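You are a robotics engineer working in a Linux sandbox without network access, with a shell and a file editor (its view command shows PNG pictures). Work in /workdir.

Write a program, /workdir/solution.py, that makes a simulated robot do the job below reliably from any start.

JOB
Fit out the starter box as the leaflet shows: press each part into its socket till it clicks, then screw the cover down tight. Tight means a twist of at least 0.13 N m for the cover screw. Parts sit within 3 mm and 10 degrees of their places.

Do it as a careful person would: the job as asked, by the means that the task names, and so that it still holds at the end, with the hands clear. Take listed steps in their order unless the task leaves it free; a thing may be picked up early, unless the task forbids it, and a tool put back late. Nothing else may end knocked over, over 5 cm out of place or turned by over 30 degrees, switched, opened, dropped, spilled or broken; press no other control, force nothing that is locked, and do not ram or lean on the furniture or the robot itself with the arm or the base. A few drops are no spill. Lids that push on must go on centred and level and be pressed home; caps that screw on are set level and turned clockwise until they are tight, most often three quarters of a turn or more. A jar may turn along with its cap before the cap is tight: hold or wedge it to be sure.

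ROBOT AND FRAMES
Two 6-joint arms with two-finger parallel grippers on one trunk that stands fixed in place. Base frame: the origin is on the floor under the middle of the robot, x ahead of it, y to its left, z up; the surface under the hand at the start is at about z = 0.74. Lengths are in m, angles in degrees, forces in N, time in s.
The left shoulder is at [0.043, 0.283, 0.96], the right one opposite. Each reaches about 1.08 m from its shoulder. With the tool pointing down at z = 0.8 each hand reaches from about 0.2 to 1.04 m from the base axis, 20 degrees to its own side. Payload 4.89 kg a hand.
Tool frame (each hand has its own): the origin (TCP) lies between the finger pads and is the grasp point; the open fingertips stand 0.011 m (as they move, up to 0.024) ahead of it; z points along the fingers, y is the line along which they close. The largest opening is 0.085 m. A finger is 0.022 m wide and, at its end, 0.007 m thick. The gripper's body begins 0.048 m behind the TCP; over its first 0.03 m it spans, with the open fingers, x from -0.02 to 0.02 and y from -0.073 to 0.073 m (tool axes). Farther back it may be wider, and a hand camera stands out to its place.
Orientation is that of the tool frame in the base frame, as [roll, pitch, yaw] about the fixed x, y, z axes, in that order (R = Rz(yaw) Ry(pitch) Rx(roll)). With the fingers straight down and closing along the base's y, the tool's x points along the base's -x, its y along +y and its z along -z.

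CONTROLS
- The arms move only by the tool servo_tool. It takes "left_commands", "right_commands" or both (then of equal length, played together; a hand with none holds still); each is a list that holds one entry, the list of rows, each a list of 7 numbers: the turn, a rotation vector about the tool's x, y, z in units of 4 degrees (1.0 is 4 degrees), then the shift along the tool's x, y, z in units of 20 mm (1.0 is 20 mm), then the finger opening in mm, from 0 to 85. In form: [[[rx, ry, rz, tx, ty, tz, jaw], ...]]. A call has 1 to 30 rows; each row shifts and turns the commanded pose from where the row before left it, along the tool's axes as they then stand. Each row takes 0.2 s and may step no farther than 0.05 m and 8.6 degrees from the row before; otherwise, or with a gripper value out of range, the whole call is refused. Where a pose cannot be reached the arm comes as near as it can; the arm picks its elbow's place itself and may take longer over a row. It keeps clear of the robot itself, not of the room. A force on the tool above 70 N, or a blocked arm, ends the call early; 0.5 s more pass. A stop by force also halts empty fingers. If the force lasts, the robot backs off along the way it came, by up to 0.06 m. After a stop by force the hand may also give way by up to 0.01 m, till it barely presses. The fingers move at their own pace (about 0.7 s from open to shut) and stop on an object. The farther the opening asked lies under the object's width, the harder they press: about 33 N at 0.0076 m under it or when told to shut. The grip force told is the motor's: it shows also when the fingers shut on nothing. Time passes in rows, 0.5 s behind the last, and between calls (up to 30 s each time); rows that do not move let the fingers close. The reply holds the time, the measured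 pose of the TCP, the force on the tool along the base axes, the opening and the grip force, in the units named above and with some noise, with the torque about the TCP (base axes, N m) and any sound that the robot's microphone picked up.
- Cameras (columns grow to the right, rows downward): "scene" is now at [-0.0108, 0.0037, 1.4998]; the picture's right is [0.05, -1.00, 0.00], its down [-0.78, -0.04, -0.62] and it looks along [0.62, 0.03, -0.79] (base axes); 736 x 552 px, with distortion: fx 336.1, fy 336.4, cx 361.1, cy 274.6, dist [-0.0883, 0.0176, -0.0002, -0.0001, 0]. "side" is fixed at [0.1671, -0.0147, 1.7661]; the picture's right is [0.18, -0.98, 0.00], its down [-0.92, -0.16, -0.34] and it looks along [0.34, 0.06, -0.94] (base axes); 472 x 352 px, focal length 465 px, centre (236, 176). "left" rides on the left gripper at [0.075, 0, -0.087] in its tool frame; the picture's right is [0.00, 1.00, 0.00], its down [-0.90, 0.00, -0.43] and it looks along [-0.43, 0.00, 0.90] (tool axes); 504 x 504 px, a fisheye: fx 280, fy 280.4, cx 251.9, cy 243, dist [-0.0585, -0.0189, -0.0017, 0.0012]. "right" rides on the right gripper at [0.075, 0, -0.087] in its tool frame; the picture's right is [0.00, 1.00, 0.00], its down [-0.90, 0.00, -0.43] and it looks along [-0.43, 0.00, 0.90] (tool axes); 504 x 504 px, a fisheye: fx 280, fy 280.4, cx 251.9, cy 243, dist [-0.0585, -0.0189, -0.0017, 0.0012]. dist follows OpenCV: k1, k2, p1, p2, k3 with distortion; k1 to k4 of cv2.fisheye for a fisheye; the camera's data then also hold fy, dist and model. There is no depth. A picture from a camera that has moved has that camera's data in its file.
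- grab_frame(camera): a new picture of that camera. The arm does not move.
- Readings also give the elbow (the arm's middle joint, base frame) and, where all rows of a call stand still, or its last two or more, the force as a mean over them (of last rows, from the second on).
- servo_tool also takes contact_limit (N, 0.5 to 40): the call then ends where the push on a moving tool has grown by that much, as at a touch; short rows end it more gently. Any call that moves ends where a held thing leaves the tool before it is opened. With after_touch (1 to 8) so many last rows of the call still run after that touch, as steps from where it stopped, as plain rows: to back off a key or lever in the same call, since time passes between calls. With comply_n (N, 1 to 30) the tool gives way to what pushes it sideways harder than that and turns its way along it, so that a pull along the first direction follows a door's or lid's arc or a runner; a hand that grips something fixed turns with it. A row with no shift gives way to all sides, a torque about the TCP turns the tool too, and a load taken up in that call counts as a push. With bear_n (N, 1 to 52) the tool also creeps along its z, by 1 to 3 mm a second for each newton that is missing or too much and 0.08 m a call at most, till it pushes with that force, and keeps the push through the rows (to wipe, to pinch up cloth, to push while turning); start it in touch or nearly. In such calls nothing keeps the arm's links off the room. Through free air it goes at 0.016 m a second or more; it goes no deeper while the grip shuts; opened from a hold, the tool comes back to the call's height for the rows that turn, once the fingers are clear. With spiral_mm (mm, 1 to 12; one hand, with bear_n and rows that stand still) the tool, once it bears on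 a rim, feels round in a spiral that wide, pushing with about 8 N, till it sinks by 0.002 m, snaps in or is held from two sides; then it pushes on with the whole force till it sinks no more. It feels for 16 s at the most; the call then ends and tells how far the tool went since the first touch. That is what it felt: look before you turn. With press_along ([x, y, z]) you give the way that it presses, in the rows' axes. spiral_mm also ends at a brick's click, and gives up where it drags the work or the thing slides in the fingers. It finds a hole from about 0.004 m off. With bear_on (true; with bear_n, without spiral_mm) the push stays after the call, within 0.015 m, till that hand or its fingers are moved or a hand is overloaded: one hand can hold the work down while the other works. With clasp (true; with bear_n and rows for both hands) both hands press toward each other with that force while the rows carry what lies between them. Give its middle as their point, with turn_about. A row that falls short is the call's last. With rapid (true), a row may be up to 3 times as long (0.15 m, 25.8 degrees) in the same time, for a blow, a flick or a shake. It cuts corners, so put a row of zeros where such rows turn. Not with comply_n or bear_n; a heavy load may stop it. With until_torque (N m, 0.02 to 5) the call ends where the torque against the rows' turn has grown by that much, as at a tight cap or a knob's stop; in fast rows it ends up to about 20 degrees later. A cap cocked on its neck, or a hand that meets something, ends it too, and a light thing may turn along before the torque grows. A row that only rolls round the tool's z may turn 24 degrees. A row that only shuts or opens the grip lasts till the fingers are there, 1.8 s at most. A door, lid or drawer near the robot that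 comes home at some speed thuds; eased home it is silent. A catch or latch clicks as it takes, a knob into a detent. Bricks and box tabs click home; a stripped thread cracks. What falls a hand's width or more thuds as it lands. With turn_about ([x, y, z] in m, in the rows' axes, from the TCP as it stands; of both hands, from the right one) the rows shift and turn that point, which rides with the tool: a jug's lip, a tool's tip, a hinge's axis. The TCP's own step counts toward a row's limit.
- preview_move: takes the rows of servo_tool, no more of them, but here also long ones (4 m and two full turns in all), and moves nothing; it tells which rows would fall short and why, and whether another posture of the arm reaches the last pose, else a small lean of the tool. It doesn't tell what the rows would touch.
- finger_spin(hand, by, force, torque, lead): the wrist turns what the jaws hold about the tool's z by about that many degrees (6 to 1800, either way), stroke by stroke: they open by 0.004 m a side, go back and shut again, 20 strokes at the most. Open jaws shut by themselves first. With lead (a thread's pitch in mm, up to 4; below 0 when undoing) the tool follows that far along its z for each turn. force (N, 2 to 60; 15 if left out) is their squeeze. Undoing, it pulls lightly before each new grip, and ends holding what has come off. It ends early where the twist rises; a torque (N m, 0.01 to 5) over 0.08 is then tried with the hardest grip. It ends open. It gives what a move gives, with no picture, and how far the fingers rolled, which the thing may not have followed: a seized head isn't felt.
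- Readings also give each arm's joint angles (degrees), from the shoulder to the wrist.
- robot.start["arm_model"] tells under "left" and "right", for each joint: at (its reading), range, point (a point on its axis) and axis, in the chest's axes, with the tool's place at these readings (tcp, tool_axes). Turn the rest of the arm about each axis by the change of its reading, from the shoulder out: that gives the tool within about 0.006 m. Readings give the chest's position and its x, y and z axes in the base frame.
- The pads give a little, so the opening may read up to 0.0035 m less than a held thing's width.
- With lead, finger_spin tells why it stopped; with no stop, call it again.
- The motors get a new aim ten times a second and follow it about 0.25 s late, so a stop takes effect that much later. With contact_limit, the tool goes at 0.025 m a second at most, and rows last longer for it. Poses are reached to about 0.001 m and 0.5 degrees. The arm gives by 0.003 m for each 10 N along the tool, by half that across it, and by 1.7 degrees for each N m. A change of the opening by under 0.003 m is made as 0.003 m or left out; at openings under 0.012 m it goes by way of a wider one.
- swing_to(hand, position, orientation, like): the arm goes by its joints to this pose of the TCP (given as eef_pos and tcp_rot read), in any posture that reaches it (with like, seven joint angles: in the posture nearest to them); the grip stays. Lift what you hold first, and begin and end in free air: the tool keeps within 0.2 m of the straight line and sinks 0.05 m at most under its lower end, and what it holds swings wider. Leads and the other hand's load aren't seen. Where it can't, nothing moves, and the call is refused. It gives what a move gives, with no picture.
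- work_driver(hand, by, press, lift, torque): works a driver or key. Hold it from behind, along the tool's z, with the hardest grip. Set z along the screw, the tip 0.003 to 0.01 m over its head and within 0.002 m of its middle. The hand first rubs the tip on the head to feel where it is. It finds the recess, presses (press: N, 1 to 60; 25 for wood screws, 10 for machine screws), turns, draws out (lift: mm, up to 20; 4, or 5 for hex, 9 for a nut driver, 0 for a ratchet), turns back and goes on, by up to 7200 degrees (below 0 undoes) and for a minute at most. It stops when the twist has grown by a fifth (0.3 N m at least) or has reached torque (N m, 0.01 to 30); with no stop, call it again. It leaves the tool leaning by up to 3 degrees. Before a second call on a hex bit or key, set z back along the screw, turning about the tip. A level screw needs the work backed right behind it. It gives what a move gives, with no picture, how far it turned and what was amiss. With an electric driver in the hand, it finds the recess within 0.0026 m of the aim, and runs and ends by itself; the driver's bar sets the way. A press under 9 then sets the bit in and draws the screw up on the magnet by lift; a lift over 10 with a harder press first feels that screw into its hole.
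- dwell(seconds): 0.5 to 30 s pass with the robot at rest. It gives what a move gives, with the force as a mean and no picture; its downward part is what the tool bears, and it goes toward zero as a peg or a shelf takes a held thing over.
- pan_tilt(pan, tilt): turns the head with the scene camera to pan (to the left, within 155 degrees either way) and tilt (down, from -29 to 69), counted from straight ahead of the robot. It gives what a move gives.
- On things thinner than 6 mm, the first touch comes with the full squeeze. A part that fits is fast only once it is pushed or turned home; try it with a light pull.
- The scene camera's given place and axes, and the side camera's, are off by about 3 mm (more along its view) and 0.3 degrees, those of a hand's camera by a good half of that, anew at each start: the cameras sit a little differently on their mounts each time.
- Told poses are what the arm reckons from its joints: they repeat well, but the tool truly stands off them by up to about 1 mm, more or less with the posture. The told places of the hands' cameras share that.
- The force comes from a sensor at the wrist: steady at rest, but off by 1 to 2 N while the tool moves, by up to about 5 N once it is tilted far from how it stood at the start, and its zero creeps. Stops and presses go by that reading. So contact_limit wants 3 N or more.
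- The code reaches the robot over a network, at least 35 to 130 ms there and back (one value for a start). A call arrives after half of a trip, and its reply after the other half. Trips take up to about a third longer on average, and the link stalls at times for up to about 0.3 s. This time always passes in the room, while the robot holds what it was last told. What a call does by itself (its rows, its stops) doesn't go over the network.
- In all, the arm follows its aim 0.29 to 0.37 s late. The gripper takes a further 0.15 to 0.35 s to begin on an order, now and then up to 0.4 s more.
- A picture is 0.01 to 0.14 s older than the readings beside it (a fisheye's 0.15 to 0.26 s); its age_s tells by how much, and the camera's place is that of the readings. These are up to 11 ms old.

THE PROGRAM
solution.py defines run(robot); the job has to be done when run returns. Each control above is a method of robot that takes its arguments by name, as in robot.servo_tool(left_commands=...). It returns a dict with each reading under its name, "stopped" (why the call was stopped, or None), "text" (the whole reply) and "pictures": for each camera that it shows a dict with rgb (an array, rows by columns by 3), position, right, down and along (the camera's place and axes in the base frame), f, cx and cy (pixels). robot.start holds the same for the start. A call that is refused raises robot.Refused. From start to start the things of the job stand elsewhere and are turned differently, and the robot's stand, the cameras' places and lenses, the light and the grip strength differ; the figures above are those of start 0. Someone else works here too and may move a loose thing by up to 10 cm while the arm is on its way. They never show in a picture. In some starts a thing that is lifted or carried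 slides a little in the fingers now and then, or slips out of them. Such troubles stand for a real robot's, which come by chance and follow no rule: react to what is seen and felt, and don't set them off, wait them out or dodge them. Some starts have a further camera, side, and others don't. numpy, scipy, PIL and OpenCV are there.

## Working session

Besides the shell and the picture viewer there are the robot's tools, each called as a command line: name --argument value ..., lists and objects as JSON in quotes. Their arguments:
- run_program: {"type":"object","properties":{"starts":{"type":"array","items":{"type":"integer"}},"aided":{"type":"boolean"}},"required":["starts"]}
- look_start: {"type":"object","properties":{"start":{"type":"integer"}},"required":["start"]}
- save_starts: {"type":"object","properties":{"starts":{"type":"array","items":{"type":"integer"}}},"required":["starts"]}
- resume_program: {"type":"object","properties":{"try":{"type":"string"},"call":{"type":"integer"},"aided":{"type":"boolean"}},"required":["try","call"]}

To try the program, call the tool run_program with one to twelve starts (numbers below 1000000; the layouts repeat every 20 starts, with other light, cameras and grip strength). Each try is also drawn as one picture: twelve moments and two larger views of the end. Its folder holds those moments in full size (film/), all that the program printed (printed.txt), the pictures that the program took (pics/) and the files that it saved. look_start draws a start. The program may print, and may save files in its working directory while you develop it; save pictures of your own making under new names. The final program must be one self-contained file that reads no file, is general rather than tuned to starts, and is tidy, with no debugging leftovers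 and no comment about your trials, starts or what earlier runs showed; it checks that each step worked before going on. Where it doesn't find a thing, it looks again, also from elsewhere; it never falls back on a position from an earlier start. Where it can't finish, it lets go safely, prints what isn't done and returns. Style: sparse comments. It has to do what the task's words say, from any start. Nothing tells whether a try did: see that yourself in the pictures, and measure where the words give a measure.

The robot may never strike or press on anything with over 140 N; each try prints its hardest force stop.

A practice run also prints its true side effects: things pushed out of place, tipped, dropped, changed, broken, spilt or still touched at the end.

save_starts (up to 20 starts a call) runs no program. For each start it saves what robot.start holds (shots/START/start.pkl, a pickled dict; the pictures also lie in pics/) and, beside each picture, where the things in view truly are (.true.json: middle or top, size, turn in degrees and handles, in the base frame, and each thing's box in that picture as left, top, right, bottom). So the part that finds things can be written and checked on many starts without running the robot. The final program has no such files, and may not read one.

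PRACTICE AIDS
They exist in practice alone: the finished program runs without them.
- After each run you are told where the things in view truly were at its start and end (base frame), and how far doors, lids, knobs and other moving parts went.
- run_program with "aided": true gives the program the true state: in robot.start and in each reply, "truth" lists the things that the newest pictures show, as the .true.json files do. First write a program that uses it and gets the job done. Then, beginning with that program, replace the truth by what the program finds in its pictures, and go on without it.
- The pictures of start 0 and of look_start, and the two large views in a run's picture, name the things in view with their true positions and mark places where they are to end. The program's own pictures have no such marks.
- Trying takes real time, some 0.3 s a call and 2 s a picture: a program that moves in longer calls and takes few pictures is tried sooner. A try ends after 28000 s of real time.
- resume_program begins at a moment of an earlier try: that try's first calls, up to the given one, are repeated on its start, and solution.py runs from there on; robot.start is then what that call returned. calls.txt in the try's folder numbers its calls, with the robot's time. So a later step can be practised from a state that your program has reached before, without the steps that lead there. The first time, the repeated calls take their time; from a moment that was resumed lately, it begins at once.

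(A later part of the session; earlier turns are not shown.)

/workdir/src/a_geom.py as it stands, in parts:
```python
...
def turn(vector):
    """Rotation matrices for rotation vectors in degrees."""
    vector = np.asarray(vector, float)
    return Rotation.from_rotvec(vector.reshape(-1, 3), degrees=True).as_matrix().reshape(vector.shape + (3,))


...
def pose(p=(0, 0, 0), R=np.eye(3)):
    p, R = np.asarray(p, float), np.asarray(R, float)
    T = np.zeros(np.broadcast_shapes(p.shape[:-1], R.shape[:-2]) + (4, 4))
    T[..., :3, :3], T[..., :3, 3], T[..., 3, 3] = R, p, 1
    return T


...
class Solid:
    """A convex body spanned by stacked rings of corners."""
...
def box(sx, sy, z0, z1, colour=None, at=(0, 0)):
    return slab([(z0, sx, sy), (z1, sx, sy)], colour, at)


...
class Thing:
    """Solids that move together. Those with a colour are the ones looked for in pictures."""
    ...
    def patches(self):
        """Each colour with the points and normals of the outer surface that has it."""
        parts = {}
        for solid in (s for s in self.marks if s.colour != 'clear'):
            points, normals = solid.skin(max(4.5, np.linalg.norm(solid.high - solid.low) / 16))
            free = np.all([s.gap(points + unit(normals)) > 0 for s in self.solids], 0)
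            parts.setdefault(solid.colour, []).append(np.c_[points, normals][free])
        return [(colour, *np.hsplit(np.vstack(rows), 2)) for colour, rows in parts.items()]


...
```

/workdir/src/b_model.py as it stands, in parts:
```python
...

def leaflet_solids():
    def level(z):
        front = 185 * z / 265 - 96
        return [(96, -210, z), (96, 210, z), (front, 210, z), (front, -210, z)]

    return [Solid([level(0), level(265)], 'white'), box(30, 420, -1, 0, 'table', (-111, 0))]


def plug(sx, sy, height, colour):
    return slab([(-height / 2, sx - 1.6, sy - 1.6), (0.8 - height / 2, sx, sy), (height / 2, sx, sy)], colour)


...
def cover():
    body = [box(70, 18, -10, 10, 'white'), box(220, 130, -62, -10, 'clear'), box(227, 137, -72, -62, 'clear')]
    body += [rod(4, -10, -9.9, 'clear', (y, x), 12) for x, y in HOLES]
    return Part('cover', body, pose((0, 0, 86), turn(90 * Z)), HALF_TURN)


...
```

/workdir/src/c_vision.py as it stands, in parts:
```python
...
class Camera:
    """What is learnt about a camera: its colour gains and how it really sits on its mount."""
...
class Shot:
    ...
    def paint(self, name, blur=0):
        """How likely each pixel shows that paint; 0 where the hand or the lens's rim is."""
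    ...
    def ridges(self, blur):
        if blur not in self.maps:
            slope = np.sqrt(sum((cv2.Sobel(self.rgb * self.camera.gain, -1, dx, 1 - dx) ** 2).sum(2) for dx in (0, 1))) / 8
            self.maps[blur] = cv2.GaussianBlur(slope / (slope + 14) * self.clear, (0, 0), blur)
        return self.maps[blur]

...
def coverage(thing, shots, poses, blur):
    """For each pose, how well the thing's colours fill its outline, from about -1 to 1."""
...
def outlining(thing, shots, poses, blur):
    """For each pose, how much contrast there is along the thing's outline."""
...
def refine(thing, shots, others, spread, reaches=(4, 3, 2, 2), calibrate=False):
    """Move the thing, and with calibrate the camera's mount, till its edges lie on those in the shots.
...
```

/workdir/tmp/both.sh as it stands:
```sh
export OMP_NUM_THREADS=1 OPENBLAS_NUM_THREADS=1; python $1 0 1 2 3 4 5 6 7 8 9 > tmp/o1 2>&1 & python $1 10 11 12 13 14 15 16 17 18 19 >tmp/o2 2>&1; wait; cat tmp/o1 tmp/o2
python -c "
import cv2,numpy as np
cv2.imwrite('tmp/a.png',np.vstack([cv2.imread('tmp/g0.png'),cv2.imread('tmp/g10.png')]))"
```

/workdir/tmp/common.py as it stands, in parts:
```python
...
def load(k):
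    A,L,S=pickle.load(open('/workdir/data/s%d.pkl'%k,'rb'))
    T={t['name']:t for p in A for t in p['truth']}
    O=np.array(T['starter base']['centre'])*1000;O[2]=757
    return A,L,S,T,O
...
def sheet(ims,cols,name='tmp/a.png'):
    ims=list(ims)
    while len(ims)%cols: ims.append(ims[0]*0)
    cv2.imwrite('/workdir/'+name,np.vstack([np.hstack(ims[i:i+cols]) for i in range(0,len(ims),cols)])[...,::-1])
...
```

View /workdir/tmp/a.png

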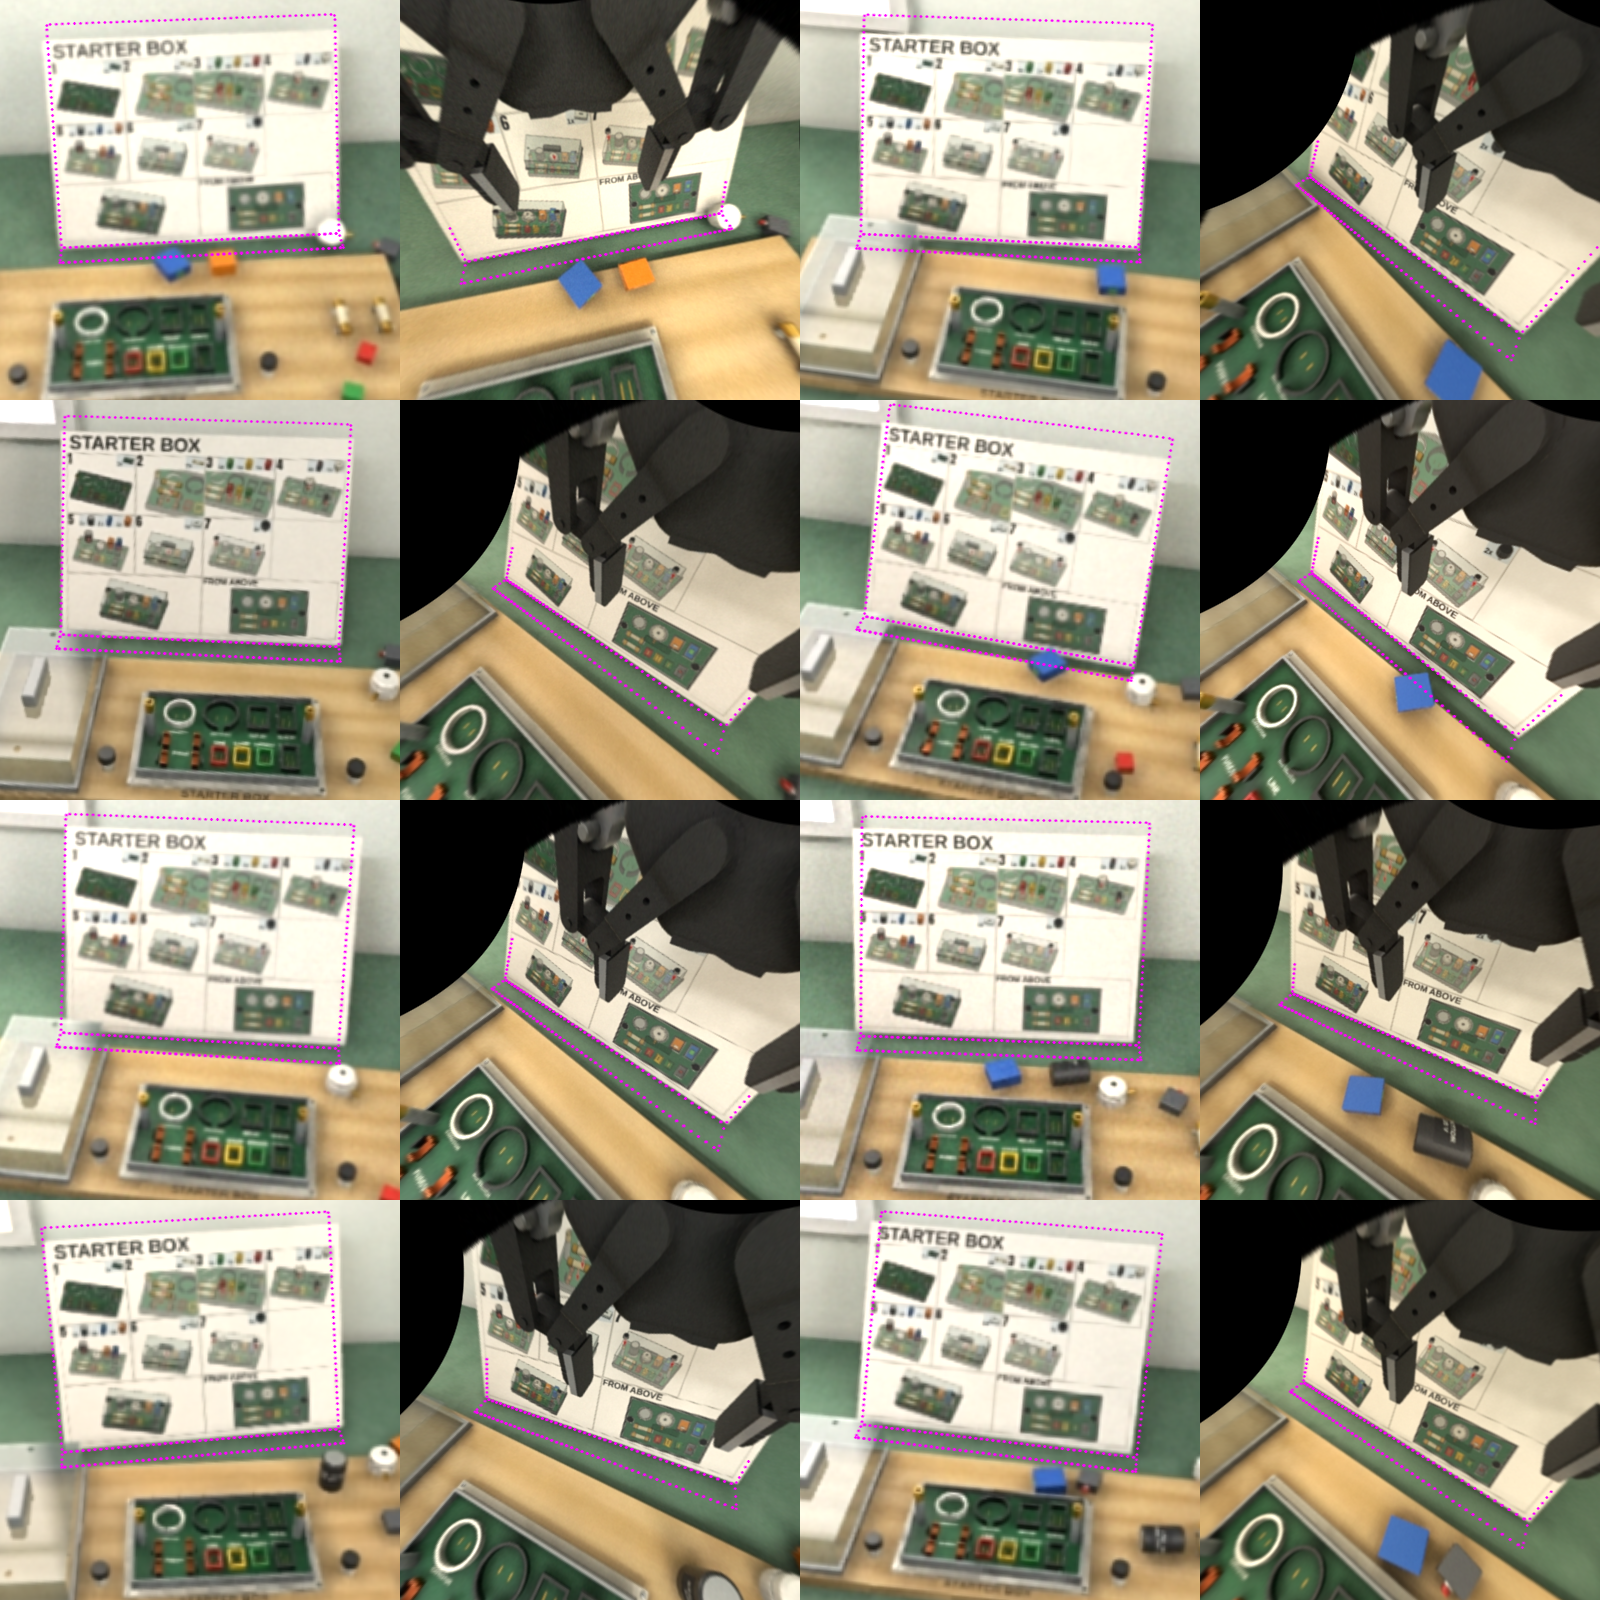

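```bash
cd /workdir && cat > tmp/v.py <<'E'
exec(open('tmp/common.py').read())
cals=pickle.load(open('tmp/cals.pkl','rb'))
D=[]
for k in (0,2,3,6,7,13,14,16):
    A,L,S,T,O=load(k); lf=T['starter box leaflet']
    sc=Shot(A[-1],Camera()); cam=Camera(); cam.mount,cam.gain,B=cals[k,0]
    D.append(([sc]+[Shot(p,cam,True) for p in A[:11]],pose(np.r_[np.array(lf['centre'][:2])*1000,740],turn(Z*(lf['yaw']+90)))))
print(lf)
for h in (255,260,265,270):
  s=''
  for top in (0,10,20,30,40,50,60,70):
    t=Thing('l',[Solid([[(top+1,-210,0),(top+1,210,0),(-94,210,0),(-94,-210,0)],[(top+1,-210,h),(top+1,210,h),(top,210,h),(top,-210,h)]],'white')])
    r=[]
    for sh,U in D:
        t.T=U; r.append(refine(t,sh[:1],[],[3,3,0,0,0,.5]))
    s+=' %d:%.2f'%(top,np.mean(r))
  print(h,s)
k=1
A,L,S,T,O=load(k);cam=Camera(); cam.mount,cam.gain,B=cals[k,1]; shots=[Shot(p,cam,True) for p in L[:3]]
c=cover(); P=np.array([B@pose((25,245,70)),B@pose((31,215,70),turn(26*Z))])
print(coverage(c,shots,P,2),outlining(c,shots,P,2))
sheet([np.dstack([np.uint8(255*m)]*3) for s in shots for m in (s.paint('white'),s.ridges(1))],3)
E
python tmp/v.py
```

```text
{'name': 'starter box leaflet', 'centre': [0.842, 0.078, 0.873], 'size': [0.42, 0.193, 0.265], 'yaw': -85.0, 'tilt': 0, 'foot_top_z': [0.74, 1.005]}
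255  0:0.47 10:0.57 20:0.54 30:0.49 40:0.58 50:0.55 60:0.62 70:0.72
260  0:0.56 10:0.51 20:0.45 30:0.52 40:0.55 50:0.66 60:0.77 70:0.50
265  0:0.49 10:0.41 20:0.48 30:0.47 40:0.63 50:0.82 60:0.62 70:0.50
270  0:0.40 10:0.45 20:0.46 30:0.56 40:0.76 50:0.62 60:0.49 70:0.53
[0.86 1.13] [0.35 0.29]
```

View /workdir/tmp/a.png

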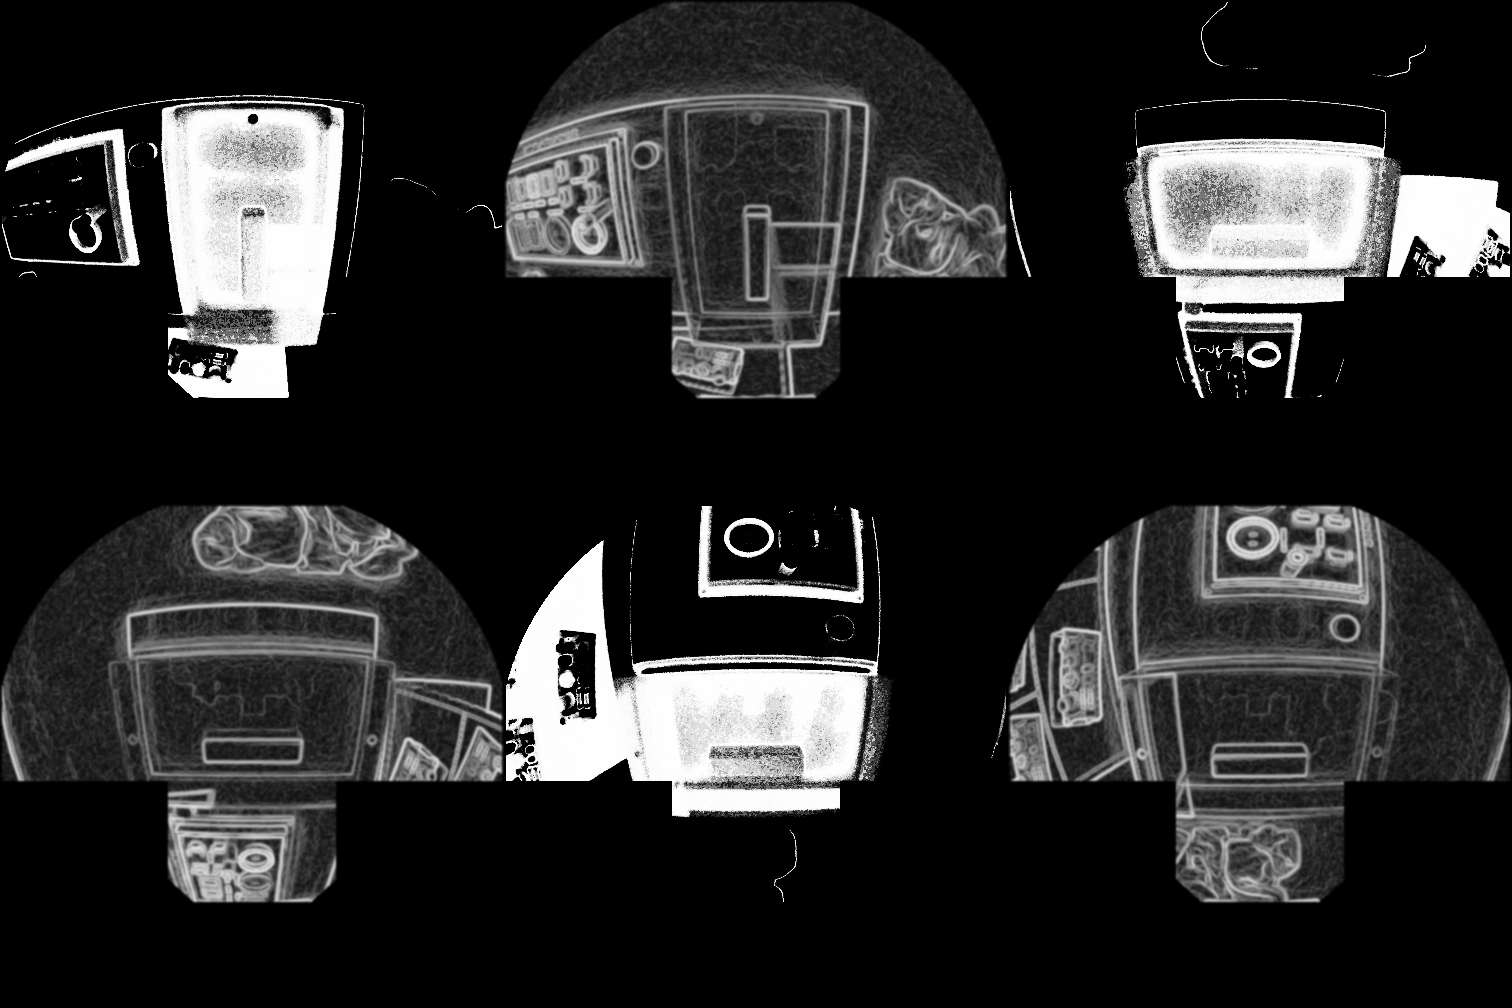

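```bash
cd /workdir && python - <<'E'
s=open('src/b_model.py').read()
s=s.replace("'clear'","'white'")
a=s.index('def leaflet_solids'); b=s.index('def plug(')
s=s[:a]+'''def leaflet_solids():
    """The leaning sheet with its prop, and the strip of table that shows at its foot."""
    levels = [[(back, -210, z), (back, 210, z), (front, 210, z), (front, -210, z)] for z, front, back in ((0, -95, 96), (265, 50, 53))]
    return [Solid(levels, 'white'), box(30, 420, -1, 0, 'table', (-110, 0))]


'''+s[b:]
open('src/b_model.py','w').write(s)
s=open('src/a_geom.py').read()
s=s.replace("        for solid in (s for s in self.marks if s.colour != 'clear'):","        for solid in self.marks:")
open('src/a_geom.py','w').write(s)
E
bash tmp/both.sh tmp/t10.py
```

```text
 0 board [-4.3  1.4] 0.2 0.66 leaf [-3.  3.] 0.2 [0. 2.] 0.0 0.32 cover [ 0.1  0.4 -2. ] 0.3 0.53 m0.73 4s
 1 board [-4.5  1.7] -0.3 0.57 leaf [-6. -2.] -0.6 [ 2. -2.] 0.1 0.32 cover [ 0.2  0.9 -3.1] 0.1 0.52 m0.82 4s
 2 board [ -1.1 -15.5] 0.1 0.70 leaf [ 1. -2.] 0.3 [1. 2.] 0.5 0.32 cover [ 0.6  0.3 -1.7] -0.2 0.44 m0.87 4s
 3 board [-6.9  0.5] 0.1 0.57 leaf [-8. -2.] -0.5 [ 0. -0.] -0.3 0.36 cover [-0.2  0.3 -2.6] -0.2 0.47 m0.81 4s
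 4 board [-0.8  2.7] 0.2 0.61 leaf [-4.  0.] -0.5 [ 1. -1.] -0.3 0.39 cover [ 0.1 -0.2 -2.3] -0.2 0.46 m0.80 4s
 5 board [ 14.5 -10.3] -0.0 0.45 leaf [7. 3.] 0.1 [ 2. -0.] 0.4 0.35 cover [-0.3  0.6 -2.7] 0.1 0.50 m0.82 4s
 6 board [-3.4  2.9] -0.2 0.72 leaf [-2.  2.] -0.6 [2. 0.] -0.1 0.31 cover [-0.1 -0.1 -2.2] 0.3 0.49 m0.85 4s
 7 board [-2.5  4. ] -0.2 0.77 leaf [-0.  3.] -0.6 [-0.  1.] -0.0 0.35 cover [ 0.5  0.5 -2.1] 0.1 0.50 m0.76 4s
 8 board [12.9 -7.3] -0.2 0.49 leaf [7. 4.] -0.6 [1. 1.] -0.3 0.30 cover [ 0.   0.6 -1.9] 0.2 0.49 m0.86 4s
 9 board [2.9 0.3] -0.1 0.78 leaf [7. 0.] -0.5 [ 1. -1.] -0.5 0.38 cover [ 0.6  0.7 -2.2] 0.2 0.47 m0.81 4s
10 board [ 2.9 -9.3] 0.1 0.77 leaf [ 6. -9.] 0.4 [ 1. -0.] 0.1 0.36 cover [-0.1  0.2 -2.3] -0.0 0.40 m0.80 4s
11 board [ 2.5 -1.7] 0.1 0.66 leaf [5. 8.] -0.5 [1. 1.] -0.5 0.38 cover [ 0.2 -0.1 -2.1] -0.2 0.50 m0.71 4s
12 board [ -0.1 -21.6] 0.1 0.63 leaf [ 3. -6.] 0.4 [2. 1.] -0.0 0.34 cover [ 0.1  1.  -1.3] 0.2 0.45 m0.79 4s
13 board [3.6 6. ] 0.1 0.82 leaf [7. 7.] -0.5 [ 2. -1.] -0.6 0.37 cover [-0.1 -0.6 -2.2] -0.2 0.49 m0.78 4s
14 board [1.3 4.3] 0.1 0.81 leaf [4. 5.] 0.3 [ 1. -0.] 0.2 0.39 cover [ 0.1 -0.3 -1.6] 0.2 0.51 m0.83 4s
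15 board [-1.5  6.7] -0.0 0.66 leaf [-1.  6.] 0.1 [ 1. -0.] 0.4 0.33 cover [ 0.7  0.3 -2.4] -0.0 0.47 m0.86 4s
16 board [-5.2  1.4] 0.2 0.73 leaf [-5.  3.] -0.1 [ 2. -0.] -0.4 0.39 cover [ 0.4  1.2 -2.1] -0.1 0.48 m0.84 4s
17 board [-3.1  2.1] 0.3 0.68 leaf [-3.  1.] 0.4 [ 2. -0.] 0.3 0.26 cover [ 0.2  0.4 -1.3] -0.2 0.50 m0.80 4s
18 board [ 2.3 -1.3] 0.0 0.74 leaf [8. 0.] -0.9 [1. 1.] -0.4 0.43 cover [ 7.3  0.4 -1.4] -0.5 0.37 m0.80 4s
19 board [-1.1  3.9] 0.0 0.72 leaf [0. 5.] 0.0 [0. 2.] 0.5 0.30 cover [-0.1  0.5 -1.4] -0.0 0.52 m0.84 4s
```

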